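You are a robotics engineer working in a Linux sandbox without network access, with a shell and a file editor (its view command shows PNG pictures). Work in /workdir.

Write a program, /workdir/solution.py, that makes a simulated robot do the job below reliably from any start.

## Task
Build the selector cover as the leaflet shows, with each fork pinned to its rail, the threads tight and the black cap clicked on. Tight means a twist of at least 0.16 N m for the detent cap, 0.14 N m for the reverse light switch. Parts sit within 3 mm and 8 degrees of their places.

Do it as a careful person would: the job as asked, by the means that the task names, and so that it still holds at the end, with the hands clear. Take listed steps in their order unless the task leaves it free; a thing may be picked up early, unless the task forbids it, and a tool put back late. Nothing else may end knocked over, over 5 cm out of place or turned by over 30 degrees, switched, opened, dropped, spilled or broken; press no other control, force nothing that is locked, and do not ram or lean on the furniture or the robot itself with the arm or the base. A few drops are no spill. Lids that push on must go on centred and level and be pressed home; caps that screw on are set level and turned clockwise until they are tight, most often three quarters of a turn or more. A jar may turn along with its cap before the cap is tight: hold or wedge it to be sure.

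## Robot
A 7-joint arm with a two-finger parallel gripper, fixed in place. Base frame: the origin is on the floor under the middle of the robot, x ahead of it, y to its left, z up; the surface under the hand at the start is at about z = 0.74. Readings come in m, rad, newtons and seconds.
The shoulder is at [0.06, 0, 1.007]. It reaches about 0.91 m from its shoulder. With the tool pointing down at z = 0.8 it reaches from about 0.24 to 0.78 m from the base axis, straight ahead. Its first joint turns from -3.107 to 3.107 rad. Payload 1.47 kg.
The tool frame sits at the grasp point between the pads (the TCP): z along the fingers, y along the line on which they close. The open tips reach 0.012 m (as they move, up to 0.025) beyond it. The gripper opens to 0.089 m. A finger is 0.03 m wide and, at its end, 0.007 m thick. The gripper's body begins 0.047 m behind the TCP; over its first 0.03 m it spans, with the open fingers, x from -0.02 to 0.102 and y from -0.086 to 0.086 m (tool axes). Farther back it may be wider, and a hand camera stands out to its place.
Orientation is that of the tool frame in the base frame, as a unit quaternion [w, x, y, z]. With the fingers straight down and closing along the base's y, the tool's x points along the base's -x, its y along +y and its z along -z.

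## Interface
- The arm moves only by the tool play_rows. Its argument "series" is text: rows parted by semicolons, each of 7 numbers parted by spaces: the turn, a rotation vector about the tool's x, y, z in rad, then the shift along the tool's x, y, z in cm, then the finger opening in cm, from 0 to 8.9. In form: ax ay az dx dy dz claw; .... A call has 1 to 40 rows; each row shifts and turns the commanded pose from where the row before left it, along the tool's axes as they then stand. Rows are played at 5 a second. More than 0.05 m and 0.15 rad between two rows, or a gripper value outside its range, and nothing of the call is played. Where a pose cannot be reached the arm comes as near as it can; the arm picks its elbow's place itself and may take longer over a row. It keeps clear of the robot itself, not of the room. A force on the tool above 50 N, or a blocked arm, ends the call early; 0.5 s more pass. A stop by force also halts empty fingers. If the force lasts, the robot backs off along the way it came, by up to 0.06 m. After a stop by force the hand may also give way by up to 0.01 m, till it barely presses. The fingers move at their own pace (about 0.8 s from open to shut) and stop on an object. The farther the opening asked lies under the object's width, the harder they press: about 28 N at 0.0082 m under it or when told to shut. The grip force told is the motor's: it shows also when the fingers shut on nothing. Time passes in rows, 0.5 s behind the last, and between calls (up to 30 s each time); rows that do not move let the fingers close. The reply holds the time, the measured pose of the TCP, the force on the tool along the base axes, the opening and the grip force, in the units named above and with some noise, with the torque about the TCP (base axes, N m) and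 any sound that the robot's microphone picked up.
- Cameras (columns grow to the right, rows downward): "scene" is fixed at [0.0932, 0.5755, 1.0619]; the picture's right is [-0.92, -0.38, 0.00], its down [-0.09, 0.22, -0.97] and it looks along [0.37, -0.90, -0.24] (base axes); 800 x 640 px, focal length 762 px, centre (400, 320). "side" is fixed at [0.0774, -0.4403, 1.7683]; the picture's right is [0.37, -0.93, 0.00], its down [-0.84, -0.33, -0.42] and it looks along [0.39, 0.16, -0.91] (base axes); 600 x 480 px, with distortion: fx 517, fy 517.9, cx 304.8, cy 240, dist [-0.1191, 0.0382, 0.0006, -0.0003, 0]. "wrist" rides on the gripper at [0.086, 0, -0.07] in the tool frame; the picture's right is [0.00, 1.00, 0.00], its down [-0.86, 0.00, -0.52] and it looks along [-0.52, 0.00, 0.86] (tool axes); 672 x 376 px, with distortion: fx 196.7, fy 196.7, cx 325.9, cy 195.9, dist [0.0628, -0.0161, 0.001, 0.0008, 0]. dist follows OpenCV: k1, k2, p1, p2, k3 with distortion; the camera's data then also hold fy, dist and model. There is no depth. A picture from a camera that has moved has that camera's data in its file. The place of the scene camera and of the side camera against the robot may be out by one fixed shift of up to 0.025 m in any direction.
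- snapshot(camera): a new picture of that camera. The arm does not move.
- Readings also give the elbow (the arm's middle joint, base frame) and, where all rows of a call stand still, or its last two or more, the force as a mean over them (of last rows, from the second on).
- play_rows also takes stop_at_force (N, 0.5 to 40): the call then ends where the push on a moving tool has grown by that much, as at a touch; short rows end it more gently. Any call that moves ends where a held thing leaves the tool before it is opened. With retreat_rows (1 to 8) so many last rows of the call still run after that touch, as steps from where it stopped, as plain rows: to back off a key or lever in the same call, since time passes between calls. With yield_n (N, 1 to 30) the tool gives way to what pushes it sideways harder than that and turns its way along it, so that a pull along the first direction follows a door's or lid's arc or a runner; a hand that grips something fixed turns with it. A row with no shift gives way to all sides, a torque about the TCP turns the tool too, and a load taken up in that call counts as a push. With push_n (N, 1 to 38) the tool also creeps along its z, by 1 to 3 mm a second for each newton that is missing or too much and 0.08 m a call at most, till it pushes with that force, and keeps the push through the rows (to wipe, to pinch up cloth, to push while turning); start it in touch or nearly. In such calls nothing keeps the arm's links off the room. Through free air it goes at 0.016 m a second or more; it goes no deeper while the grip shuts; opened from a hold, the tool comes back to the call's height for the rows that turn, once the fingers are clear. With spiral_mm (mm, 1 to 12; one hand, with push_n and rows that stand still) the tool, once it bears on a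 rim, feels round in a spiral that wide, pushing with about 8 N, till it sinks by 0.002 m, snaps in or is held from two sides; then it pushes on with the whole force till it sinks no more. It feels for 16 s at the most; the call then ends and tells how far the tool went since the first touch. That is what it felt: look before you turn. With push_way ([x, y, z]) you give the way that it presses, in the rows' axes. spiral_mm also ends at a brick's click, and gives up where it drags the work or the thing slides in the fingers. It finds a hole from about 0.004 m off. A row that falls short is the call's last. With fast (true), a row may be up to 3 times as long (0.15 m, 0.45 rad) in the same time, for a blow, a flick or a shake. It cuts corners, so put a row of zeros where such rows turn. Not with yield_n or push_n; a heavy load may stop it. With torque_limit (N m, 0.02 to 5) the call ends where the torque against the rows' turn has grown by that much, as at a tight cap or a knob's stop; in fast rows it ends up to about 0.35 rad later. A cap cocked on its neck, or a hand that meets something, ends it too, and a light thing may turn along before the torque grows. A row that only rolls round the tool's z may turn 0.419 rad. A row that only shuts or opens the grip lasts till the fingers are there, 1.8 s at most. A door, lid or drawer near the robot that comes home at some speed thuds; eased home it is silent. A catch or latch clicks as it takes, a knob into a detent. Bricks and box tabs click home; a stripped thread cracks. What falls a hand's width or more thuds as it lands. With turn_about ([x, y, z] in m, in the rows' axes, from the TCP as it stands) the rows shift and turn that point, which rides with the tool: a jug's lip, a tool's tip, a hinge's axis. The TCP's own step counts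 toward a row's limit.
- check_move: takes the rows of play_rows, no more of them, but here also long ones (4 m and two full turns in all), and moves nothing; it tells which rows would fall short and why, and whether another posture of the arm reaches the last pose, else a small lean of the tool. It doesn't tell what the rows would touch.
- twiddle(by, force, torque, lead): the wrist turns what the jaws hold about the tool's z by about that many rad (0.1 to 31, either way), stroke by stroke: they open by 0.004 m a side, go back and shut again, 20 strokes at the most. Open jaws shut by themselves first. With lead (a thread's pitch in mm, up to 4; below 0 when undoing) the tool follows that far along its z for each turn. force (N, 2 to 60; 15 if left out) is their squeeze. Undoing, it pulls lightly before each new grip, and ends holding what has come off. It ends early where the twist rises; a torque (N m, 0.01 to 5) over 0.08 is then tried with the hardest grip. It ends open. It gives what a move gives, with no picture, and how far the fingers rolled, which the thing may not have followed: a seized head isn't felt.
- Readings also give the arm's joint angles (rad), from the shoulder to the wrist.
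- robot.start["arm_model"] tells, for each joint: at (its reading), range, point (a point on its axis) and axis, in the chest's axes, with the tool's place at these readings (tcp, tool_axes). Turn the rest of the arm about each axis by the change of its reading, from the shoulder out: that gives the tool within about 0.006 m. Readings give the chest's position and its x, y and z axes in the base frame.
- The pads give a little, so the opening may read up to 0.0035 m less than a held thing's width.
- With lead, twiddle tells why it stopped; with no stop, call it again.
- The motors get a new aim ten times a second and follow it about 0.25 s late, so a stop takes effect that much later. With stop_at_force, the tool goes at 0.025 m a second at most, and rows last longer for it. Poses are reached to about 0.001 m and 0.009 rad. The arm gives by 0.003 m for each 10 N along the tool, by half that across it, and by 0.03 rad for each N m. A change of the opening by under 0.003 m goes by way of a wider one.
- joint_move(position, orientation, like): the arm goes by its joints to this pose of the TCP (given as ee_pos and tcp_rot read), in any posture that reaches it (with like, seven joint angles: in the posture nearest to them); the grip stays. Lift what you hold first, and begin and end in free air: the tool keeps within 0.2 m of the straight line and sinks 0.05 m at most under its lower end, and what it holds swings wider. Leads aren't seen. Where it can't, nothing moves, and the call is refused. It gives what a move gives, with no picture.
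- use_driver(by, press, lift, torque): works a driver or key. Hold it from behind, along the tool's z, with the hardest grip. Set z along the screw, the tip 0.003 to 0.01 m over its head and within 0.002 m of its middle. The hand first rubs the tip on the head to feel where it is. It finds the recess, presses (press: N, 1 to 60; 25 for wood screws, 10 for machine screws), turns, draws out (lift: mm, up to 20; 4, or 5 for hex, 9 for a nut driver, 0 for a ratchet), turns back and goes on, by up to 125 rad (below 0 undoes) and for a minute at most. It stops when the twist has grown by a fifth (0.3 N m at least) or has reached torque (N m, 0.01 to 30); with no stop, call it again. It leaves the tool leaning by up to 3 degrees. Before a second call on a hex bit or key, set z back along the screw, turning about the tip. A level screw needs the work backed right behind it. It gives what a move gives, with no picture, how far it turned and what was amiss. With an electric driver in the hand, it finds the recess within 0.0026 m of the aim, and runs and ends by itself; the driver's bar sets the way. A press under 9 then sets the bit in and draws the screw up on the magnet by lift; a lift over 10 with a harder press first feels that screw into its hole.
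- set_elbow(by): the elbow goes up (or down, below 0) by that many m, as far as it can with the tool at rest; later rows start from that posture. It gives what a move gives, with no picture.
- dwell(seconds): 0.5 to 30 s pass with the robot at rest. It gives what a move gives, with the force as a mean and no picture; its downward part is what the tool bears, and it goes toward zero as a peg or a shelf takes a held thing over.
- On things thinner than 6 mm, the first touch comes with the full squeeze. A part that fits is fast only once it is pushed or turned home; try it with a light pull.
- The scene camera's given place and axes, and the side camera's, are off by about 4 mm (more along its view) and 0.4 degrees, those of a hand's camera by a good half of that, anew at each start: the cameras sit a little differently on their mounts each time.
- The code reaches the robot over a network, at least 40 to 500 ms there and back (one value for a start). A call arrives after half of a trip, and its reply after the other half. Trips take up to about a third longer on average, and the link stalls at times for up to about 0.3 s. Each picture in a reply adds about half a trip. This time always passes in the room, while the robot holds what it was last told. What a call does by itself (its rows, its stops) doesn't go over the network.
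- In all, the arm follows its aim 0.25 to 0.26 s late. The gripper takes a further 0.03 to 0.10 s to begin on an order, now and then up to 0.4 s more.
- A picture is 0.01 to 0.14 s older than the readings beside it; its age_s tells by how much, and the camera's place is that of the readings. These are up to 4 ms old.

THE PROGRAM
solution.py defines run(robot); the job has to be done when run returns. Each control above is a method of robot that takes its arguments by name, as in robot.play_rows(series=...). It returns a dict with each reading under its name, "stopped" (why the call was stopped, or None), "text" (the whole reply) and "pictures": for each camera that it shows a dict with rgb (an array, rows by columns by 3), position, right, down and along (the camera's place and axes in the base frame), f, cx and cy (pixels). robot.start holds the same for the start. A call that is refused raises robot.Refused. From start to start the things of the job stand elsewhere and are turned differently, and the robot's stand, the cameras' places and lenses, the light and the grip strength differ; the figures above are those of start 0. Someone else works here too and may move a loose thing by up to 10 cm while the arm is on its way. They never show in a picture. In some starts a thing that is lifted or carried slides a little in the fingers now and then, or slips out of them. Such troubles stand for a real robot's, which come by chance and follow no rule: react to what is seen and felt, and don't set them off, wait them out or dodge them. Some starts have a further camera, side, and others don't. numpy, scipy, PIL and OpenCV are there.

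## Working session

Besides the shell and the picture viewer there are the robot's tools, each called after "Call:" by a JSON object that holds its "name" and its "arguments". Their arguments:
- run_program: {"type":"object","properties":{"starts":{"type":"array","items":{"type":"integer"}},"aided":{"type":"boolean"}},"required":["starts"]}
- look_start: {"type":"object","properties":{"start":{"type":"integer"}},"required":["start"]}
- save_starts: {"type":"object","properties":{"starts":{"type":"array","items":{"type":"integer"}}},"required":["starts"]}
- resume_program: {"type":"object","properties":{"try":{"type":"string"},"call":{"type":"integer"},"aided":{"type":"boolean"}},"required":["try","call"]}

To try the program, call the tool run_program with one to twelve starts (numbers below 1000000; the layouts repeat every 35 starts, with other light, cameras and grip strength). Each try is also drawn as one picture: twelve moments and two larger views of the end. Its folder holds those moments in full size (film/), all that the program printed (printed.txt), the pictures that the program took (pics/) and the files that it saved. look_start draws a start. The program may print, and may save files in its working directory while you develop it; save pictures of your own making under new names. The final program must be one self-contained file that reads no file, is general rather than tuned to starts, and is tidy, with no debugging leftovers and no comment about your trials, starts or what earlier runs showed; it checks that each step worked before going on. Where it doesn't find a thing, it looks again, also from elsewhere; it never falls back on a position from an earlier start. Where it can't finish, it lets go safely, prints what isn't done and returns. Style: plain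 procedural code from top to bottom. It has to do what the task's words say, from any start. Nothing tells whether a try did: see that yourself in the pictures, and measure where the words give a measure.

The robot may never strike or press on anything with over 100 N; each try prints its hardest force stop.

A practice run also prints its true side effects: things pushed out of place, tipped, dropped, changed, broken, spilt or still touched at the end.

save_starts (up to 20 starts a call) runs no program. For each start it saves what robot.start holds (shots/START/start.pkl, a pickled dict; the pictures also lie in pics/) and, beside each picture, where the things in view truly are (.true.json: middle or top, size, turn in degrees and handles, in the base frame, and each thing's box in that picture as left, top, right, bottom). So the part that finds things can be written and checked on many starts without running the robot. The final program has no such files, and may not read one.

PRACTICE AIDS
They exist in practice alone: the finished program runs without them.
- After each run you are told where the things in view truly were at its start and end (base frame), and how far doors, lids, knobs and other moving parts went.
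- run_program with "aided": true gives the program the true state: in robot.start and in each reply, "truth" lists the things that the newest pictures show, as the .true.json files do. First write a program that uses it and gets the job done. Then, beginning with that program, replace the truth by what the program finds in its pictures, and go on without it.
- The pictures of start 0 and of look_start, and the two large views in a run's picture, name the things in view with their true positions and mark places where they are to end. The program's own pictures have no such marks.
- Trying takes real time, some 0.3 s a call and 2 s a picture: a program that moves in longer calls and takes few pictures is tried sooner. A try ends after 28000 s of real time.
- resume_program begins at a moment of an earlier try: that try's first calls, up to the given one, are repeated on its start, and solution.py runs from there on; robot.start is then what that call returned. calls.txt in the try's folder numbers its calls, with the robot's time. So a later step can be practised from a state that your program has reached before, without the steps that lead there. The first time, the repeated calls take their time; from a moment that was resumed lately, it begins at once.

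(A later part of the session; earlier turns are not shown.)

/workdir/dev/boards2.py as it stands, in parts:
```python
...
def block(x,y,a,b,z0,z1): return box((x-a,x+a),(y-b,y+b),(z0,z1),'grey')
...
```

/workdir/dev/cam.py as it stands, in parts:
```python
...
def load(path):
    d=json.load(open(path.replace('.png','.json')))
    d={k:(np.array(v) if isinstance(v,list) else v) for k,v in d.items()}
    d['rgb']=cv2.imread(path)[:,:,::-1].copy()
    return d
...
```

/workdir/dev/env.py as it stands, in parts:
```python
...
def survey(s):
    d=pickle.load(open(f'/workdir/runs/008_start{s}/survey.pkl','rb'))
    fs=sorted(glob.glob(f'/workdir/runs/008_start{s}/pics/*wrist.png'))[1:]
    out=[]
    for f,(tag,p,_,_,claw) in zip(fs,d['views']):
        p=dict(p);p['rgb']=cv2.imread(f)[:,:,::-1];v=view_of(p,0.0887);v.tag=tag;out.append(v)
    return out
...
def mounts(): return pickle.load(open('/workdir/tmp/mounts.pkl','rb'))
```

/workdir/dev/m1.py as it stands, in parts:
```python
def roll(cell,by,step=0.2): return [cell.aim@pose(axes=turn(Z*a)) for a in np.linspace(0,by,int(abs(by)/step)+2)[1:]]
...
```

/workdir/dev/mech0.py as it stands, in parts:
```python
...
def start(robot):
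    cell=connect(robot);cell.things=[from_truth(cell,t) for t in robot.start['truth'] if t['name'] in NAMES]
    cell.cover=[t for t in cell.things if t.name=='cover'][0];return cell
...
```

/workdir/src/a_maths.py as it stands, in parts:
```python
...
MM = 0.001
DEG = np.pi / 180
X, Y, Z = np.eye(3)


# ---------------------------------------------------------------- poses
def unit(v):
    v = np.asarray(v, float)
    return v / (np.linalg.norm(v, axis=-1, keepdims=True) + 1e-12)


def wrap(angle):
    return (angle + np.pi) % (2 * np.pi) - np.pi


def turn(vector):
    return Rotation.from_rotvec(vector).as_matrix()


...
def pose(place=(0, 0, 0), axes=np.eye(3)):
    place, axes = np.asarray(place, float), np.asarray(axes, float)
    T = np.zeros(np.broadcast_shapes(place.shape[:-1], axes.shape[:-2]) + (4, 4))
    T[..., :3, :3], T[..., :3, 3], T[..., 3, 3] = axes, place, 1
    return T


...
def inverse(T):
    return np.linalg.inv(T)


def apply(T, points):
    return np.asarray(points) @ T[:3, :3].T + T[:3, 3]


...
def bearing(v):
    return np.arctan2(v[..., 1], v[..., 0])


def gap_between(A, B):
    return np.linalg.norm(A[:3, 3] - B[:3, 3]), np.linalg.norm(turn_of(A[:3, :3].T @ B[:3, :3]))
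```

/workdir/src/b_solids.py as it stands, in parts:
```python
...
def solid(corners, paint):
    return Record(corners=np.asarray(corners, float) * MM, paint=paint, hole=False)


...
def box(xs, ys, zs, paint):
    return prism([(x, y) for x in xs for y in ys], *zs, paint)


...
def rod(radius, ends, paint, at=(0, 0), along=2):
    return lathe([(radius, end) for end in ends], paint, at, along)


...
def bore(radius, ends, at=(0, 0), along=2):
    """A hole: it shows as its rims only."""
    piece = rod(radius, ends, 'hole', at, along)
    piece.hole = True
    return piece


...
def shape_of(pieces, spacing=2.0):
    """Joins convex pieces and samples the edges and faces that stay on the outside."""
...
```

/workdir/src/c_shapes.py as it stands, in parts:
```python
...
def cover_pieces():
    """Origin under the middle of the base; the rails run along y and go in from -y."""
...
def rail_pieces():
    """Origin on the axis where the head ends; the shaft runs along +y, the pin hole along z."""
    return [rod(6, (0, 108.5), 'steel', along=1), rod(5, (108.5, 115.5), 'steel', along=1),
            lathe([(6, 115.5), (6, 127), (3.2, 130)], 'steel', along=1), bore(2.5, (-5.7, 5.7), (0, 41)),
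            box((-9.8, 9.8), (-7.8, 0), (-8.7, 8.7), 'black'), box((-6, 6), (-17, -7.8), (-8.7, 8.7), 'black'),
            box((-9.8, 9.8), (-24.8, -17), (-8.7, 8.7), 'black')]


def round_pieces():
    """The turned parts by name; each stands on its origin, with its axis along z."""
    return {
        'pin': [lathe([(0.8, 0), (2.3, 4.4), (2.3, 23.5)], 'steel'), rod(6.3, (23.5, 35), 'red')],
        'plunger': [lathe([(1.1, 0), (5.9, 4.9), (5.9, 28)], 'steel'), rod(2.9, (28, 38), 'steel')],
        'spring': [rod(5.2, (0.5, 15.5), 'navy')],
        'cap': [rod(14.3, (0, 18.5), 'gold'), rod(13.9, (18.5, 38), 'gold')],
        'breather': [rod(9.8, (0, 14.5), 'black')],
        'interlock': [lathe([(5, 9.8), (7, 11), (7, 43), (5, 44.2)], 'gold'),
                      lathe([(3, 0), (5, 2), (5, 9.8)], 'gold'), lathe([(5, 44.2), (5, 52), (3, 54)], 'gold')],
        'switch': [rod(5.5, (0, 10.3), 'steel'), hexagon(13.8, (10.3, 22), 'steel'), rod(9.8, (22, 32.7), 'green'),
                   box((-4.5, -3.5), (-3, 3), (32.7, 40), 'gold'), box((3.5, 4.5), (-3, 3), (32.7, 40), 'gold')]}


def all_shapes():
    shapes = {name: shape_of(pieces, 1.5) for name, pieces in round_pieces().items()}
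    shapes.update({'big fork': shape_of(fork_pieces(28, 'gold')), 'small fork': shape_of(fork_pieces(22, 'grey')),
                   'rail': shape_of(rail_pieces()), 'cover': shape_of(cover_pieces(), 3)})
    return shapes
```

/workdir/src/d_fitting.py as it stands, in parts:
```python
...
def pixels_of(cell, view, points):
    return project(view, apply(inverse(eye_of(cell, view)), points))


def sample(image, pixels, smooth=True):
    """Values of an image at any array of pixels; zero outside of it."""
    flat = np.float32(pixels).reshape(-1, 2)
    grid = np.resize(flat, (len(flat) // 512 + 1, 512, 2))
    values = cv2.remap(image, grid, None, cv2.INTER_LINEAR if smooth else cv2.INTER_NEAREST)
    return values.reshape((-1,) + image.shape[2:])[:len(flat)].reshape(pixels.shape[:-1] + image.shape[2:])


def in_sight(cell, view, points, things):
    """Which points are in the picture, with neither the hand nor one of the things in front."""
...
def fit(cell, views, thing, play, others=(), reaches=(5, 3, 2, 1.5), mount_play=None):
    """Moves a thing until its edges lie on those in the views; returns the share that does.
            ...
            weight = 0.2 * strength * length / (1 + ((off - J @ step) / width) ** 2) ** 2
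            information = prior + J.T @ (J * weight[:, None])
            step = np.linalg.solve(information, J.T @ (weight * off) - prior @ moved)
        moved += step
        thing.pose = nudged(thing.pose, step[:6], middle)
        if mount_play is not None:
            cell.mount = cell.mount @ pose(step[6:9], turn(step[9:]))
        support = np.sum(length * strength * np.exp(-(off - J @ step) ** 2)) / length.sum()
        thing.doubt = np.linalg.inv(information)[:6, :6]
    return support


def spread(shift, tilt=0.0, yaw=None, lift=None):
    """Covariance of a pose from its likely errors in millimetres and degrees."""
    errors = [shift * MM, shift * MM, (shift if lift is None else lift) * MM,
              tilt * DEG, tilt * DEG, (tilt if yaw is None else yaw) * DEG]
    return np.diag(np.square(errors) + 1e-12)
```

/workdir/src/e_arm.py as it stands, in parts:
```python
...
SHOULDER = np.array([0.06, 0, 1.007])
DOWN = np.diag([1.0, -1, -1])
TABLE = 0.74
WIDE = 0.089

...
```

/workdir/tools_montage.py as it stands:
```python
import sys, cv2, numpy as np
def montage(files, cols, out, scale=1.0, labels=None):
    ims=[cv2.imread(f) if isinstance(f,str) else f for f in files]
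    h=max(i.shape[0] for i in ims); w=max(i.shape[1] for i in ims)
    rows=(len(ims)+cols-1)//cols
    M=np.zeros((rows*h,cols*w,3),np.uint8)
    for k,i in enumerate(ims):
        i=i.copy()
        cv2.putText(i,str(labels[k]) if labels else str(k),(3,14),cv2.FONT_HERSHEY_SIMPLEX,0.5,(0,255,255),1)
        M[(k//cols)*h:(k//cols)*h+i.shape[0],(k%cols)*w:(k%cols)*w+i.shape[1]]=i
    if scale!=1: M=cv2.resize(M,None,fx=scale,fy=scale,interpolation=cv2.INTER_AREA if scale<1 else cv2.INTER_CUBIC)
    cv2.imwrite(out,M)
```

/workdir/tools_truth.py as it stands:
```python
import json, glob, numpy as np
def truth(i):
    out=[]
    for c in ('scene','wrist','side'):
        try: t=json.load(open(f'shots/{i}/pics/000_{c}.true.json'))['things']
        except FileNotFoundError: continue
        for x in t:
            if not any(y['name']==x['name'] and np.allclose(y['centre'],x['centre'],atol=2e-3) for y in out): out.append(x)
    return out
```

View /workdir/tmp/a.png

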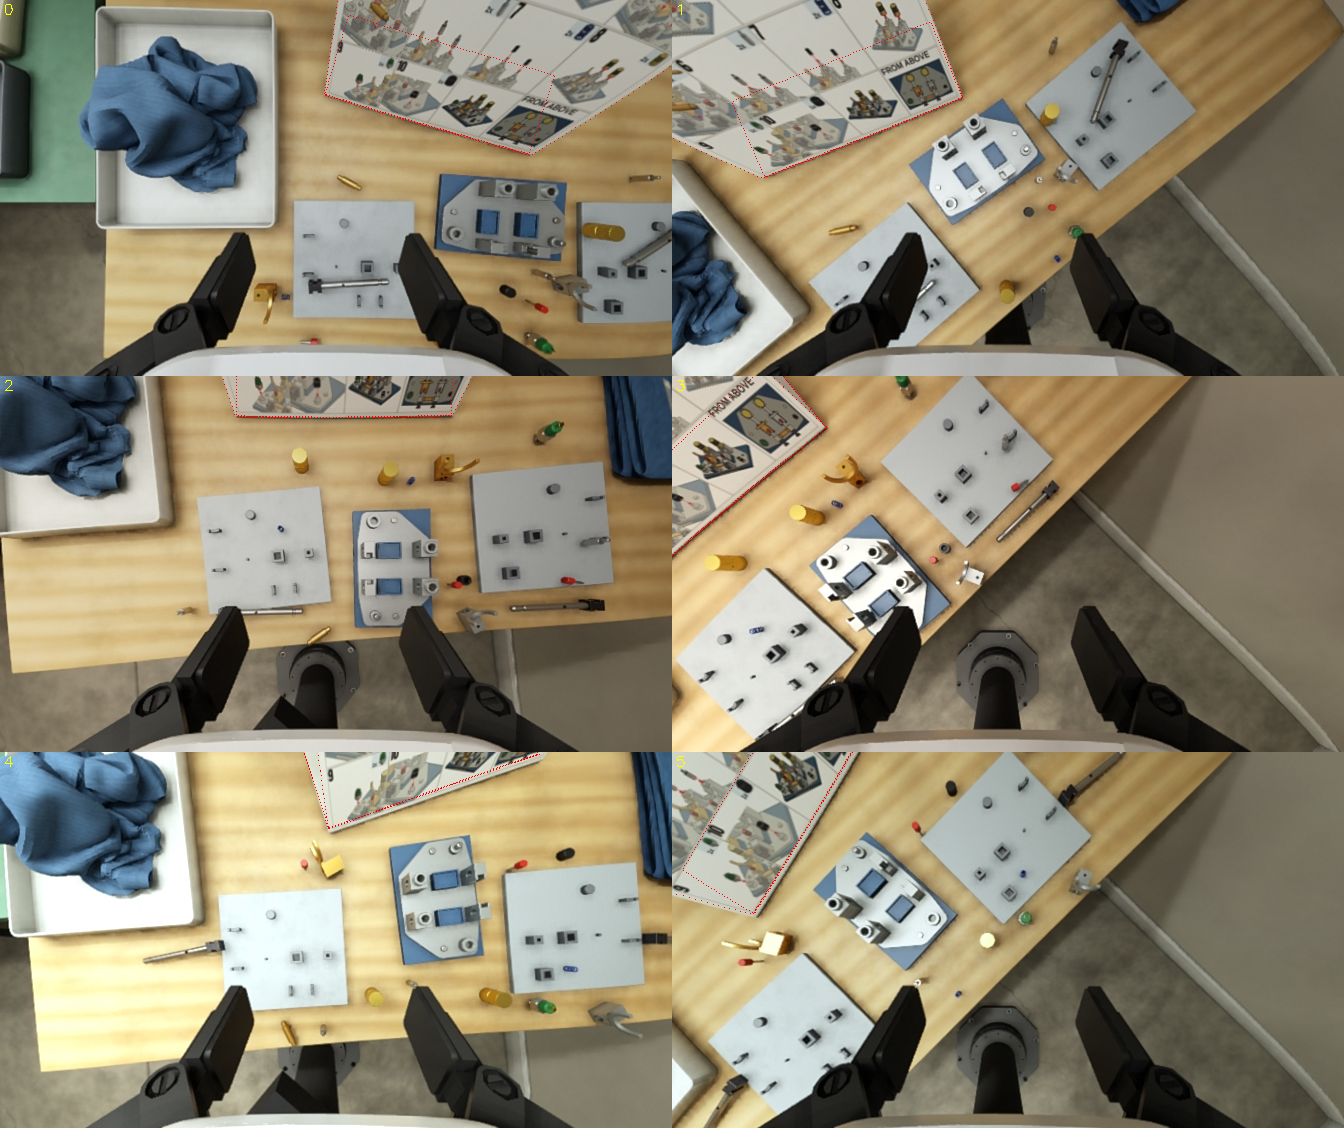

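```bash
cd /workdir; cat > dev/col2.py <<'E'
exec(open('/workdir/dev/env.py').read())
NAMES={'big shift fork':'big fork','small shift fork':'small fork','selector rail':'rail','fork pin':'pin','detent plunger':'plunger','detent spring':'spring','interlock plunger':'interlock','detent cap':'cap','reverse light switch':'switch','breather cap':'breather','selector cover':'cover'}
S=all_shapes();M=mounts();B=pickle.load(open('/workdir/tmp/boards.pkl','rb'))
D={}
for s in M:
    cell=Record(mount=M[s][0]);V=survey(s);T=[]
    for t in truth(s):
        n=NAMES[t['name']];R=turn(t['yaw']*DEG*Z)
        if t['tilt']>3 : continue
        if n=='interlock': R=R@turn(np.pi/2*Y)
        T.append(Record(name=n,shape=S[n],pose=pose(np.array(t['centre'])-R@S[n].middle,R) if n!='cover' else M[s][1]))
    rows=[]
    for v in V:
        f=v.rgb[::3,::3][v.free[::3,::3]>0].astype(float)+4
        l=np.log(f);rb=l[:,0]-l[:,2];rg=l[:,0]-l[:,1]
        w=(rb>0.35)&(rb<1.1)&(rg>0.03)&(rg<0.4)&(f[:,0]>110)
        if w.mean()<0.1: continue
        wood=np.median(f[w],0);rows.append(wood)
        D.setdefault(('wood',),[]).append(np.log(f[w][::40])-np.log(wood))
        if (s,0) in B:
            for k in(0,1):
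                P=apply(B[s,k],np.c_[np.random.uniform(-.1,.1,(60,2)),np.full(60,.01)]);ok=in_sight(cell,v,P,[])
                if ok.any(): D.setdefault(('board',),[]).append(np.log(sample(v.rgb,pixels_of(cell,v,P[ok]))+4.)-np.log(wood))
        for t in T:
            eye=v.stated[:3,3]
            if np.linalg.norm(eye-t.pose[:3,3])>0.33: continue
            P=apply(t.pose,t.shape.skin[:,0]);N=t.shape.skin[:,1]@t.pose[:3,:3].T
            ok=np.sum(N*unit(eye-P),1)>0.6;ok[ok]=in_sight(cell,v,P[ok],[t])
            if not ok.any(): continue
            c=np.log(sample(v.rgb,pixels_of(cell,v,P[ok]))+4.)-np.log(wood)
            for p in set(t.shape.paints[ok]):
                cc=c[t.shape.paints[ok]==p];D.setdefault((t.name,p),[]).append(cc[::1+len(cc)//60])
    rows=np.array(rows);print(s,np.median(rows,0),rows.min(0),rows.max(0))
ims=[];lab=[]
for k,c in sorted(D.items()):
    c=np.vstack(c);lum=c.mean(1);a=c[:,0]-c[:,2];b=c[:,1]-(c[:,0]+c[:,2])/2
    print(k,len(c),'lum',np.percentile(lum,[10,50,90]).round(2),'r-b',np.percentile(a,[10,50,90]).round(2),'g',np.percentile(b,[10,50,90]).round(2))
E
python dev/col2.py
```

```text
0 [170.5 144.   96.5] [138. 114.  74.] [201. 175. 125.]
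1 [242. 200. 132.] [188. 154.  99.] [259. 225. 151.]
3 [192.5 170.5 116.5] [159. 136.  89.] [220. 200. 141.]
8 [208. 175. 119.] [163. 132.  84.] [255. 221. 156.]
12 [191. 158. 108.] [164. 130.  84.] [224. 197. 142.]
13 [204. 167. 111.] [164. 131.  84.] [246. 212. 150.]
15 [186.5 152.   96.5] [152. 122.  74.] [219. 186. 123.]
17 [209. 175. 114.] [159. 128.  79.] [243. 210. 140.]
22 [223. 185. 126.] [154. 121.  79.] [247. 215. 158.]
28 [173. 140.  93.] [140. 110.  69.] [205. 176. 123.]
32 [195. 161. 105.] [149. 118.  72.] [235. 204. 144.]
('big fork', np.str_('gold')) 1873 lum [-1.08 -0.51  0.2 ] r-b [-0.1   0.64  1.43] g [0.03 0.18 0.33]
('board',) 14017 lum [-0.25  0.17  0.35] r-b [-0.64 -0.57 -0.49] g [-0.1  -0.09 -0.08]
('breather', np.str_('black')) 2484 lum [-1.98 -1.32 -0.39] r-b [-0.56 -0.44  0.13] g [-0.12 -0.09 -0.01]
('cap', np.str_('gold')) 6296 lum [-0.95 -0.47  0.37] r-b [-0.4   0.52  1.43] g [-0.03  0.24  0.47]
('cover', np.str_('blue')) 7100 lum [-0.77 -0.33 -0.01] r-b [-1.15 -0.94 -0.7 ] g [-0.11 -0.1  -0.07]
('cover', np.str_('grey')) 7413 lum [-0.34  0.21  0.45] r-b [-0.61 -0.55 -0.47] g [-0.11 -0.09 -0.08]
('interlock', np.str_('gold')) 2120 lum [-0.97 -0.48  0.14] r-b [-0.    0.59  1.09] g [0.04 0.17 0.28]
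('pin', np.str_('red')) 3042 lum [-1.42 -0.76 -0.14] r-b [0.2  0.93 1.45] g [-0.71 -0.55 -0.26]
('pin', np.str_('steel')) 417 lum [-0.99 -0.67 -0.43] r-b [-0.13  0.29  0.54] g [-0.08  0.02  0.08]
('plunger', np.str_('steel')) 3776 lum [-0.75 -0.33  0.3 ] r-b [-0.54 -0.28  0.23] g [-0.1  -0.06  0.03]
('rail', np.str_('black')) 2614 lum [-1.74 -0.94  0.05] r-b [-0.64 -0.52 -0.15] g [-0.15 -0.12 -0.06]
('rail', np.str_('steel')) 3738 lum [-0.68 -0.34  0.46] r-b [-0.62 -0.47 -0.19] g [-0.11 -0.08 -0.05]
('small fork', np.str_('grey')) 3083 lum [-0.74 -0.23  0.34] r-b [-0.57 -0.43  0.09] g [-0.09 -0.07  0.  ]
('spring', np.str_('navy')) 3568 lum [-1.18 -0.63 -0.1 ] r-b [-1.35 -0.9  -0.46] g [-0.29 -0.21 -0.14]
('switch', np.str_('gold')) 426 lum [-1.74 -0.87 -0.06] r-b [-0.54 -0.07  0.92] g [0.07 0.39 0.7 ]
('switch', np.str_('green')) 1873 lum [-1.31 -0.72 -0.2 ] r-b [-0.88 -0.73 -0.37] g [0.25 0.56 0.75]
('switch', np.str_('steel')) 1736 lum [-0.85 -0.37  0.23] r-b [-0.58 -0.45  0.07] g [-0.08 -0.04  0.08]
('wood',) 67195 lum [-0.27  0.    0.19] r-b [-0.14 -0.01  0.14] g [-0.02  0.    0.02]
```

```bash
cd /workdir
cat > /tmp/a.py <<'E'
exec(open('/workdir/dev/env.py').read())
M=mounts()
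for i in range(35):
    st=pickle.load(open(f'/workdir/shots/{i}/start.pkl','rb'));T=truth(i);c=[t for t in T if 'cover' in t['name']][0]
    print(i,len(T),'hand-cover az %.0f z %.2f'%((bearing(np.array(st['ee_pos'])-SHOULDER)-bearing(np.array(c['centre'])-SHOULDER))/DEG,st['ee_pos'][2]),' '.join('%s:%d@%d'%(t['name'].split()[-1] if 'cap' not in t['name'] and 'plunger' not in t['name'] else t['name'][:3]+t['name'].split()[-1][:3],t['tilt'],t['foot_top_z'][0]*1000-739.5) for t in T if t['tilt']>7))
ims=[];lab=[]
for s in M:
    cell=Record(mount=M[s][0]);V=survey(s)
    for t in truth(s):
        if 'cap' in t['name'] and (t['tilt']>20 or (s<4 and 'breather' in t['name'])):
            p=np.array(t['centre']);ok=[v for v in V if in_sight(cell,v,p[None],[])[0]];ok.sort(key=lambda v:np.linalg.norm(v.stated[:3,3]-p))
            for v in ok[:4]:
                u=pixels_of(cell,v,p);ims.append(cv2.resize(cv2.getRectSubPix(v.rgb[:,:,::-1].copy(),(50,50),tuple(map(float,u))),None,fx=3,fy=3,interpolation=cv2.INTER_CUBIC));lab.append('%d %s %d'%(s,t['name'][0],t['tilt']))
montage(ims,8,'/workdir/tmp/a.png',labels=lab)
E
python /tmp/a.py
```

```text
0 16 hand-cover az -5 z 1.05 pin:90@0 spring:90@-1
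1 16 hand-cover az -15 z 0.99 
2 16 hand-cover az -28 z 1.03 
3 16 hand-cover az -38 z 1.08 fork:72@-14
4 16 hand-cover az -21 z 1.05 brecap:36@0
5 16 hand-cover az -41 z 1.03 pin:90@10 detcap:91@-1
6 16 hand-cover az 7 z 1.04 rail:90@-3 pin:90@10
7 16 hand-cover az -14 z 1.07 spring:90@-1
8 16 hand-cover az 31 z 1.09 fork:65@0 pin:90@10
9 16 hand-cover az 5 z 1.03 rail:90@0 detcap:91@-1
10 16 hand-cover az -8 z 1.06 rail:83@0 rail:90@-3 detcap:91@-5
11 16 hand-cover az 22 z 1.05 pin:90@10
12 16 hand-cover az 15 z 1.07 pin:90@10 brecap:180@0
13 16 hand-cover az -46 z 1.00 fork:64@0 pin:90@10 rail:90@-3 pin:50@-4 switch:90@-5
14 16 hand-cover az -29 z 1.09 fork:72@-14 rail:90@0 pin:90@10 brecap:35@-1
15 16 hand-cover az -22 z 1.09 detplu:90@0 switch:90@0 brecap:35@-1
16 16 hand-cover az -27 z 0.99 fork:72@-14 pin:90@10 detcap:91@-5
17 16 hand-cover az -5 z 1.00 fork:20@0 detcap:91@-5
18 16 hand-cover az 54 z 1.05 
19 16 hand-cover az 32 z 1.02 spring:90@-1 pin:90@10 detcap:91@-1
20 16 hand-cover az -1 z 1.05 pin:90@10
21 16 hand-cover az -26 z 1.03 pin:90@10
22 16 hand-cover az -45 z 1.07 pin:90@10 pin:90@10 detcap:91@-1
23 16 hand-cover az -23 z 1.02 
24 16 hand-cover az 13 z 1.06 pin:90@0 detcap:91@-1
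25 16 hand-cover az -28 z 1.00 rail:90@0
26 16 hand-cover az 2 z 1.09 fork:20@0 rail:90@0 switch:90@4
27 16 hand-cover az 35 z 1.08 
28 16 hand-cover az -13 z 1.00 fork:19@0 intplu:51@-4
29 16 hand-cover az -25 z 1.02 rail:90@0 pin:90@10 spring:90@-1 detcap:91@-1
30 16 hand-cover az 19 z 1.10 brecap:180@0
31 16 hand-cover az -15 z 1.03 rail:90@0 pin:90@10
32 16 hand-cover az 26 z 1.05 pin:90@10 intplu:166@0
33 16 hand-cover az 49 z 1.00 pin:90@10 pin:90@10
34 16 hand-cover az -31 z 1.03 spring:90@-1 detcap:91@-5
```

View /workdir/tmp/a.png

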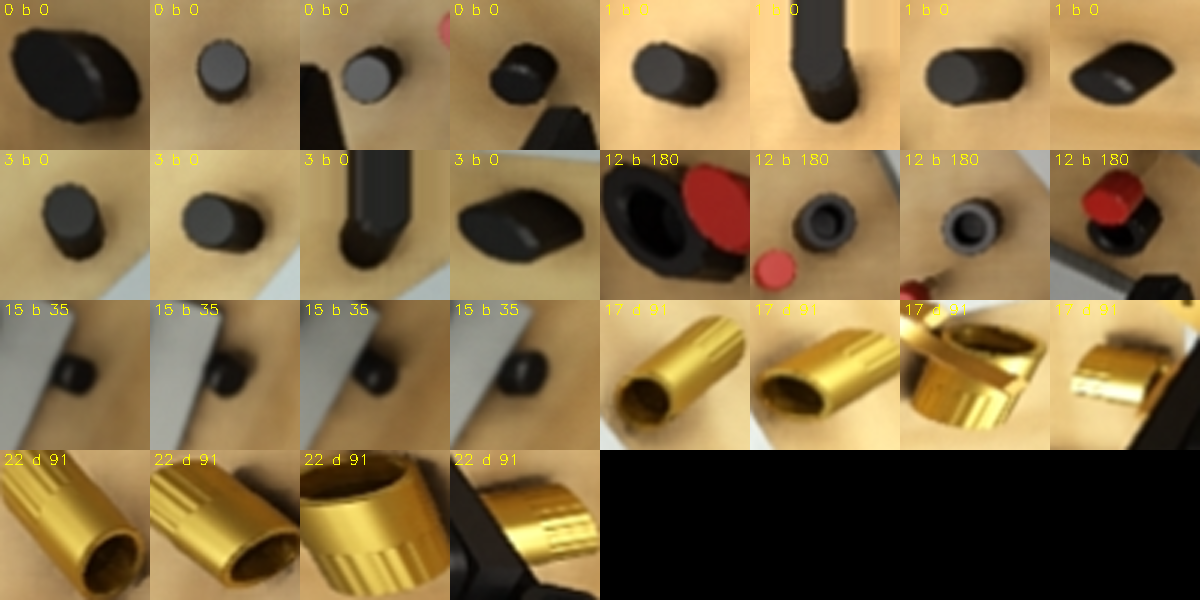

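```bash
cd /workdir; git init -q 2>/dev/null; printf 'runs\nshots\ntmp\npics\nstart0\n__pycache__\n' > .gitignore; git add -A >/dev/null 2>&1; git commit -qm base 2>&1 | tail -1
git mv src/e_arm.py src/f_arm.py 2>/dev/null || mv src/e_arm.py src/f_arm.py
python - <<'E'
import re
p='/workdir/src/c_shapes.py';s=open(p).read()
s=s.replace("""'cap': [rod(14.3, (0, 18.5), 'gold'), rod(13.9, (18.5, 38), 'gold')],""","""'cap': [rod(14.3, (0, 18.5), 'gold'), rod(13.9, (18.5, 38), 'gold'), bore(11.3, (0, 18))],""")
s=s.replace("""[rod(9.8, (0, 14.5), 'black')],""","""[rod(9.8, (0, 14.5), 'black'), bore(5.7, (0, 10))],""")
s=s.replace('''def all_shapes():''','''def block(middle, half, heights):
    return box(*[(m - h, m + h) for m, h in zip(middle, half)], heights, 'grey')


def socket(middle, outer, inner, top):
    wall = (outer - inner) / 2
    return [block(middle + s * (inner + wall) * way, half, (10, top))
            for s in (-1, 1) for way, half in ((X[:2], (wall, outer)), (Y[:2], (inner, wall)))]


def cradle(middle, way, top):
    return [block(middle + s * 8.2 * way[:2], 2.7 - 0.7 * way[:2], (10, top)) for s in (-1, 1)]


def board_pieces(s):
    """A parts board with its holders; `s` is 1 for the left board and -1 for the right one."""
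    pieces = [block((0, 0), (119.5, 114.2), (0, 10)), rod(8.8, (10, 17.3), 'grey', (-20 * s, 70)),
              rod(2.3, (10, 16), 'grey', (-35 * s, -15)),
              *socket((25 * s, -15), 11.3, 6.5, 22), *socket((85 * s, -15), 7.9, 2.9, 26),
              *cradle((-90 * s, 45), X, 18), *cradle((-90 * s, -30), X, 18)]
    if s > 0:
        return pieces + cradle((9, -80), Y, 21) + cradle((51, -80), Y, 21)
    return pieces + socket((-70, -80), 11.3, 6.5, 21)


def leaflet_pieces():
    """Origin under the middle of the card's lower edge; it leans back toward +y."""
    card = [(x, y + t, z) for x in (-210, 210) for y, z in ((0, 4), (147, 264)) for t in (0, 2)]
    return [solid(card, 'grey'), box((-209, 209), (2, 162), (0, 3), 'grey')]


def all_shapes():''')
s=s.replace("""'rail': shape_of(rail_pieces()), 'cover': shape_of(cover_pieces(), 3)})""","""'rail': shape_of(rail_pieces()), 'cover': shape_of(cover_pieces(), 3),
                   'left board': shape_of(board_pieces(1), 4), 'right board': shape_of(board_pieces(-1), 4),
                   'leaflet': shape_of(leaflet_pieces(), 8)})""")
open(p,'w').write(s)
p='/workdir/src/a_maths.py';s=open(p).read()
s=s.replace("X, Y, Z = np.eye(3)\n","X, Y, Z = np.eye(3)\nTABLE = 0.74\n")
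open(p,'w').write(s)
p='/workdir/src/f_arm.py';s=open(p).read()
s=s.replace("TABLE = 0.74\n","")
open(p,'w').write(s)
p='/workdir/src/d_fitting.py';s=open(p).read()
s=s.replace("""        thing.doubt = np.linalg.inv(information)[:6, :6]
""","""        thing.doubt, thing.outline = np.linalg.inv(information)[:6, :6], length.sum()
""")
open(p,'w').write(s)
E
cat > src/e_finding.py <<'E'


# ---------------------------------------------------------------- finding things

WOOD, GREY, BLACK, GOLD, RED, BLUE, GREEN = range(7)
SHOWS_AS = {'grey': (0.4, 1, 0.6, 0, 0, 0.1, 0), 'steel': (0.6, 1, 0.6, 0.1, 0, 0.1, 0),
            'black': (0.1, 0.5, 1, 0, 0, 0.1, 0), 'gold': (0.3, 0.1, 0.2, 1, 0, 0, 0),
            'red': (0, 0, 0, 0, 1, 0, 0), 'navy': (0.1, 0.2, 0.3, 0, 0, 1, 0), 'green': (0, 0, 0.1, 0, 0, 0, 1)}
COUNTS = {'rail': 2, 'big fork': 1, 'small fork': 1, 'switch': 1, 'cap': 2, 'interlock': 1,
          'pin': 2, 'spring': 2, 'breather': 1, 'plunger': 2}
CORNER, SIDE = np.array([-0.9, -1.0, 0]), 2000


def cues_of(view):
    """For each pixel: its tone, how far it stands out, and the direction of the edge there (two numbers)."""
    if hasattr(view, 'cues'):
        return view.cues
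    logs = np.log(cv2.GaussianBlur(np.float32(view.rgb), (0, 0), 0.7) + 4)
    warm, green, light = np.moveaxis(logs @ np.float32([[1, -0.5, 0.33], [0, 1, 0.33], [-1, -0.5, 0.33]]), -1, 0)
    wood = (abs(warm - 0.58) < 0.25) & (abs(green - 0.11) < 0.05) & (light > 4.4)
    level = 5.0
    if wood.mean() > 0.05:
        warm, green, level = warm - np.median(warm[wood]) + 0.56, green - np.median(green[wood]) + 0.09, np.median(light[wood])
    tone = np.select([(green > 0.2) & (warm < 0.25) & (logs[..., 1] > logs[..., 0] + 0.1), (green < -0.15) & (warm > 0.3),
                      warm < -0.2, green > 0.16, light < level - 0.85, warm < 0.3], [GREEN, RED, BLUE, GOLD, BLACK, GREY], WOOD)
    width = int(np.clip(0.02 * view.focal[0] / max(view.stated[2, 3] - TABLE, 0.05), 8, 40)) * 2 + 1
    ground = cv2.resize(cv2.medianBlur(np.ascontiguousarray(view.rgb[::2, ::2]), width), tone.shape[::-1])
    odd = np.clip((np.linalg.norm(logs - np.log(np.float32(ground) + 4), axis=2) - 0.12) / 0.3, 0, 1)
    dx, dy = (cv2.Sobel(logs, cv2.CV_32F, *order) for order in ((1, 0), (0, 1)))
    doubled = np.stack([(dx * dx - dy * dy).sum(2), (2 * dx * dy).sum(2)], -1)
    doubled = cv2.GaussianBlur(doubled / (np.linalg.norm(doubled, axis=2, keepdims=True) + 0.4), (0, 0), 1.0)
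    view.cues = np.uint8(np.dstack([tone, 255 * odd, 127.5 + 127 * doubled]))
    return view.cues


def grid(step):
    """Points over the whole bench plane, rows along y and columns along x."""
    ticks = np.arange(step / 2, SIDE, step) * MM
    return CORNER + np.stack(np.broadcast_arrays(ticks, ticks[:, None], TABLE), -1)


def tone_plan(cell, views, things=()):
    """A plan of the bench in cells of 5 mm: for each tone, the share of the views that show it there."""
    points = grid(5).reshape(-1, 3) + 0.005 * Z
    votes = np.zeros((len(points), 7), np.float32)
    for view in views:
        far = np.linalg.norm(points - view.stated[:3, 3], axis=1)
        index = np.flatnonzero(far < 2 * (view.stated[2, 3] - TABLE))
        index = index[in_sight(cell, view, points[index], things)]
        tones = sample(cues_of(view), pixels_of(cell, view, points[index]), False)[:, 0]
        votes[index, tones] += far[index] ** -4
    return (votes / (votes.sum(1, keepdims=True) + 1e-6)).reshape(SIDE // 5, SIDE // 5, 7)


def likely_spots(plan, shape, count):
    """Poses at which a large thing's tones, with wood around them, match the plan best."""
    tops = shape.skin[:, 1, 2] > 0.3
    outline = shape.corners[ConvexHull(shape.corners[:, :2]).vertices]
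    ring = np.vstack([np.linspace(a, b, int(np.linalg.norm(b - a) / 0.005) + 1) + 0.01 * unit(np.cross(b - a, Z))
                      for a, b in zip(outline, np.roll(outline, -1, 0))])
    probes = [(WOOD, ring), (GREY, shape.skin[tops & (shape.paints == 'grey'), 0]), (BLUE, shape.skin[tops & (shape.paints == 'blue'), 0])]
    yaws, bins = np.arange(0, 360, 5) * DEG, np.arange(-56.5, 57) * 0.005
    peaks = []
    for yaw in yaws:
        match = sum(cv2.filter2D(plan[..., tone], -1, np.histogram2d(*(points @ turn(yaw * Z).T).T[1::-1], bins)[0] / len(points))
                    for tone, points in probes if len(points))
        peak = (match == cv2.dilate(match, np.ones((15, 15)))) & (match > 0.7 * match.max())
        peaks += [(value, pose(place, turn(yaw * Z))) for value, place in zip(match[peak], grid(5)[peak])]
    return distinct([T for _, T in sorted(peaks, key=lambda peak: -peak[0])], count, lambda A, B: max(np.array(gap_between(A, B)) / [0.03, 0.3]))


def distinct(poses, count, apart):
    kept = []
    for T in poses:
        if len(kept) < count and all(apart(T, other) > 1 for other in kept):
            kept.append(T)
    return kept


def thing_at(cell, name, T):
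    return Record(name=name, shape=cell.shapes[name], pose=T, placed=False)


def middle_of(thing):
    return apply(thing.pose, thing.shape.middle)


def nearest_views(cell, views, point, count, things=()):
    clear = [view for view in views if in_sight(cell, view, point[None], things)[0]]
    return sorted(clear, key=lambda view: np.linalg.norm(view.stated[:3, 3] - point))[:count]


def find_fixture(cell, views, plan, name, count):
    """Finds the cover, a board or the leaflet; returns None where nothing fits."""
    best = None
    for T in likely_spots(plan, cell.shapes[name], count):
        thing = thing_at(cell, name, T)
        near = nearest_views(cell, views, T[:3, 3], 4)
        thing.support = fit(cell, near, thing, spread(10, 0, 3, 0), reaches=(8, 6, 4, 3, 2, 1.5))
        if thing.support > 0.4 and (best is None or thing.support > best.support):
            best = thing
    return best
E
cat > dev/t1.py <<'E'
exec(open('/workdir/dev/env.py').read())
M=mounts();S=all_shapes();B=pickle.load(open('/workdir/tmp/boards.pkl','rb'));out={}
for s in M:
    cell=Record(mount=np.eye(4),shapes=S);V=survey(s);H=V[:6];t0=time.time()
    plan=tone_plan(cell,H);r=[]
    c=find_fixture(cell,H,plan,'cover',4);l=find_fixture(cell,H,plan,'leaflet',6);t1=time.time()
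    cell.mount=M[s][0];plan=tone_plan(cell,V[:22])
    b=[find_fixture(cell,V[:22],plan,n,10) for n in('left board','right board')]
    f=lambda t:'none' if t is None else '%.2f (%s %.0f)'%(t.support,(inverse(M[s][1])@t.pose)[:2,3].round(3),wrap(bearing(t.pose[:3,0])-bearing(M[s][1][:3,0]))/DEG)
    print(s,f(c),'|',f(l),'|',f(b[0]),f(b[1]),'%.1f %.1f'%(t1-t0,time.time()-t1))
    out[s]={t.name:t.pose for t in [l]+b if t}
pickle.dump(out,open('/workdir/tmp/fix.pkl','wb'))
E
python dev/t1.py
```

```text
bash: line 84: git: command not found
0 0.54 ([ 0.001 -0.003] -0) | none | 0.73 ([-0.273 -0.107] 4) 0.73 ([ 0.275 -0.064] 5) 5.9 6.2
1 0.62 ([0.002 0.001] 0) | 0.71 ([0.317 0.076] -119) | 0.71 ([0.044 0.286] -99) 0.73 ([-0.039 -0.258] -99) 5.8 6.1
3 0.69 ([-0.    -0.002] -0) | none | 0.74 ([-0.054  0.306] -94) 0.76 ([-0.087 -0.246] -93) 5.9 6.3
8 0.56 ([-0.001  0.001] -0) | none | 0.75 ([-0.275 -0.09 ] -0) 0.72 ([ 0.263 -0.102] 3) 5.6 6.1
12 0.64 ([-0.001 -0.001] 0) | 0.56 ([-0.463 -0.088] -91) | 0.71 ([-0.041 -0.248] 95) 0.73 ([-0.071  0.282] 94) 5.1 6.2
13 0.57 ([-0.001 -0.003] -0) | 0.77 ([-0.126  0.174] -11) | 0.74 ([-0.288 -0.094] -1) 0.75 ([ 0.275 -0.09 ] -0) 5.9 5.8
15 0.59 ([-0.    -0.001] -0) | 0.44 ([-0.009  0.369] -164) | 0.65 ([-0.272 -0.082] 1) 0.70 ([ 0.263 -0.087] 3) 4.5 6.0
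17 0.56 ([-0.001  0.   ] 0) | 0.44 ([ 0.312 -0.211] 70) | 0.76 ([0.084 0.254] -108) 0.72 ([-0.086 -0.269] -108) 5.8 6.6
22 0.82 ([ 0.004 -0.001] 0) | 0.48 ([ 0.216 -0.36 ] 45) | 0.75 ([0.191 0.199] -140) 0.72 ([-0.227 -0.158] -140) 5.4 6.5
28 0.47 ([ 0.003 -0.   ] 1) | 0.51 ([-0.327 -0.06 ] -95) | 0.72 ([ 0.072 -0.337] 85) 0.70 ([0.121 0.211] 85) 5.3 6.1
32 0.49 ([-0.002  0.004] 1) | 0.53 ([0.039 0.312] 173) | 0.72 ([-0.275 -0.09 ] 0) 0.74 ([ 0.275 -0.09 ] 0) 5.9 6.5
```

```bash
cd /workdir; python - <<'E'
p='/workdir/src/e_finding.py';s=open(p).read()
a=s.index('def likely_spots');b=s.index('def distinct')
s=s[:a]+'''def likely_spots(plan, shape, depth, count):
    """Poses at which a large thing's tones, with wood around them, match the plan best.

    Only what lies before y = `depth` in the thing's own frame is compared.
    """
    outline = shape.corners[ConvexHull(shape.corners[:, :2]).vertices]
    ring = np.vstack([np.linspace(a, b, int(np.linalg.norm(b - a) / 0.005) + 1) + 0.012 * unit(np.cross(b - a, Z))
                      for a, b in zip(outline, np.roll(outline, -1, 0))])
    tops = {tone: shape.skin[(shape.skin[:, 1, 2] > 0.3) & (shape.paints == paint), 0] for tone, paint in ((GREY, 'grey'), (BLUE, 'blue'))}
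    probes = {tone: points[points[:, 1] < depth] for tone, points in {WOOD: ring, **tops}.items() if len(points)}
    bins, places, peaks = np.arange(-47.5, 48) * 0.005, grid(5), []
    for yaw in np.arange(0, 360, 5) * DEG:
        match = 0
        for tone, points in probes.items():
            x, y, _ = turn(yaw * Z) @ points.T
            match += cv2.filter2D(plan[tone], -1, np.histogram2d(y, x, bins)[0] / len(points))
        peak = (match == cv2.dilate(match, np.ones((15, 15)))) & (match > 0.7 * match.max())
        peaks += [(value, pose(place, turn(yaw * Z))) for value, place in zip(match[peak], places[peak])]
    ranked = [T for _, T in sorted(peaks, key=lambda peak: -peak[0])]
    return distinct(ranked, count, lambda A, B: max(np.array(gap_between(A, B)) / [0.04, 0.3]))


'''+s[b:]
s=s.replace("""    votes = np.zeros((len(points), 7), np.float32)""","""    votes = np.zeros((7, len(points)), np.float32)""").replace("votes[index, tones] +=","votes[tones, index] +=").replace("return (votes / (votes.sum(1, keepdims=True) + 1e-6)).reshape(SIDE // 5, SIDE // 5, 7)","return (votes / (votes.sum(0) + 1e-6)).reshape(7, SIDE // 5, SIDE // 5)")
s=s.replace("likely_spots(plan, cell.shapes[name], count)","likely_spots(plan, cell.shapes[name], 0.025 if name == 'leaflet' else 1, count)")
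s=s.replace("""        if len(kept) < count and all(apart(T, other) > 1 for other in kept):
            kept.append(T)
""","""        if all(apart(T, other) > 1 for other in kept):
            kept.append(T)
        if len(kept) == count:
            break
""")
open(p,'w').write(s)
E
cat > dev/t1.py <<'E'
exec(open('/workdir/dev/env.py').read())
M=mounts();S=all_shapes();ims=[]
for s in M:
    cell=Record(mount=np.eye(4),shapes=S);V=survey(s);H=V[:6];t0=time.time()
    plan=tone_plan(cell,H);r=[]
    for T in likely_spots(plan,S['leaflet'],0.025,6):
        t=thing_at(cell,'leaflet',T);near=nearest_views(cell,H,T[:3,3],4)
        t.s=fit(cell,near,t,spread(10,0,3,0),reaches=(8,6,4,3,2,1.5));t.d=gap_between(T,t.pose);r.append(t)
    print(s,' '.join('%.2f/%d(%.0f)'%(t.s,t.outline,t.d[0]*1000) for t in r),'%.1f'%(time.time()-t0))
    im=np.uint8(255*np.dstack([plan[GREY]+plan[BLUE],plan[GREY]+0.6*plan[WOOD],plan[GREY]+plan[WOOD]]).clip(0,1)).copy()
    b=max(r,key=lambda t:t.s)
    for t in r:
        p=((apply(t.pose,[[-.21,.03,0],[-.21,0,0],[.21,0,0],[.21,.03,0]])-CORNER)[:,:2]/0.005).astype(np.int32);cv2.polylines(im,[p],False,(0,0,255) if t is b else (0,200,0))
    ims.append(im[::-1,100:])
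montage(ims,6,'/workdir/tmp/a.png',labels=list(M))
E
python dev/t1.py
```

```text
0 0.64/1765(5) 0.35/1923(10) 0.23/1531(4) 0.41/1975(4) 0.23/1671(3) 0.12/1632(7) 3.0
1 0.71/1448(2) 0.24/1370(1) 0.21/2620(1) 0.14/469(1) 0.27/1651(3) 0.18/1196(5) 2.4
3 0.73/1256(1) 0.10/375(3) 0.57/276(12) 0.21/1396(7) 0.70/368(13) 0.18/543(1) 2.5
8 0.73/1301(5) 0.25/1549(6) 0.56/287(11) 0.17/2116(11) 0.24/1817(2) 0.18/1955(4) 3.1
12 0.74/1295(4) 0.20/2069(3) 0.25/1641(1) 0.55/1134(5) 0.54/1303(9) 0.20/1278(1) 2.5
13 0.77/1386(2) 0.19/926(4) 0.44/1493(7) 0.20/1298(1) 0.29/1913(13) 0.18/1702(3) 2.8
15 0.67/1304(10) 0.40/1046(9) 0.18/1531(4) 0.21/871(2) 0.20/1677(2) 0.16/1215(5) 2.4
17 0.65/1895(4) 0.29/887(6) 0.15/596(2) 0.45/1585(6) 0.20/2762(3) 0.29/1406(4) 2.4
22 0.56/1801(1) 0.38/1289(2) 0.37/1481(3) 0.46/1802(3) 0.19/1894(3) 0.21/1524(2) 2.9
28 0.66/1187(3) 0.17/503(3) 0.35/873(2) 0.24/1690(2) 0.20/1757(6) 0.18/425(7) 1.8
32 0.67/1246(4) 0.34/894(1) 0.26/1498(2) 0.52/1089(4) 0.23/2361(4) 0.22/1296(4) 2.5
```

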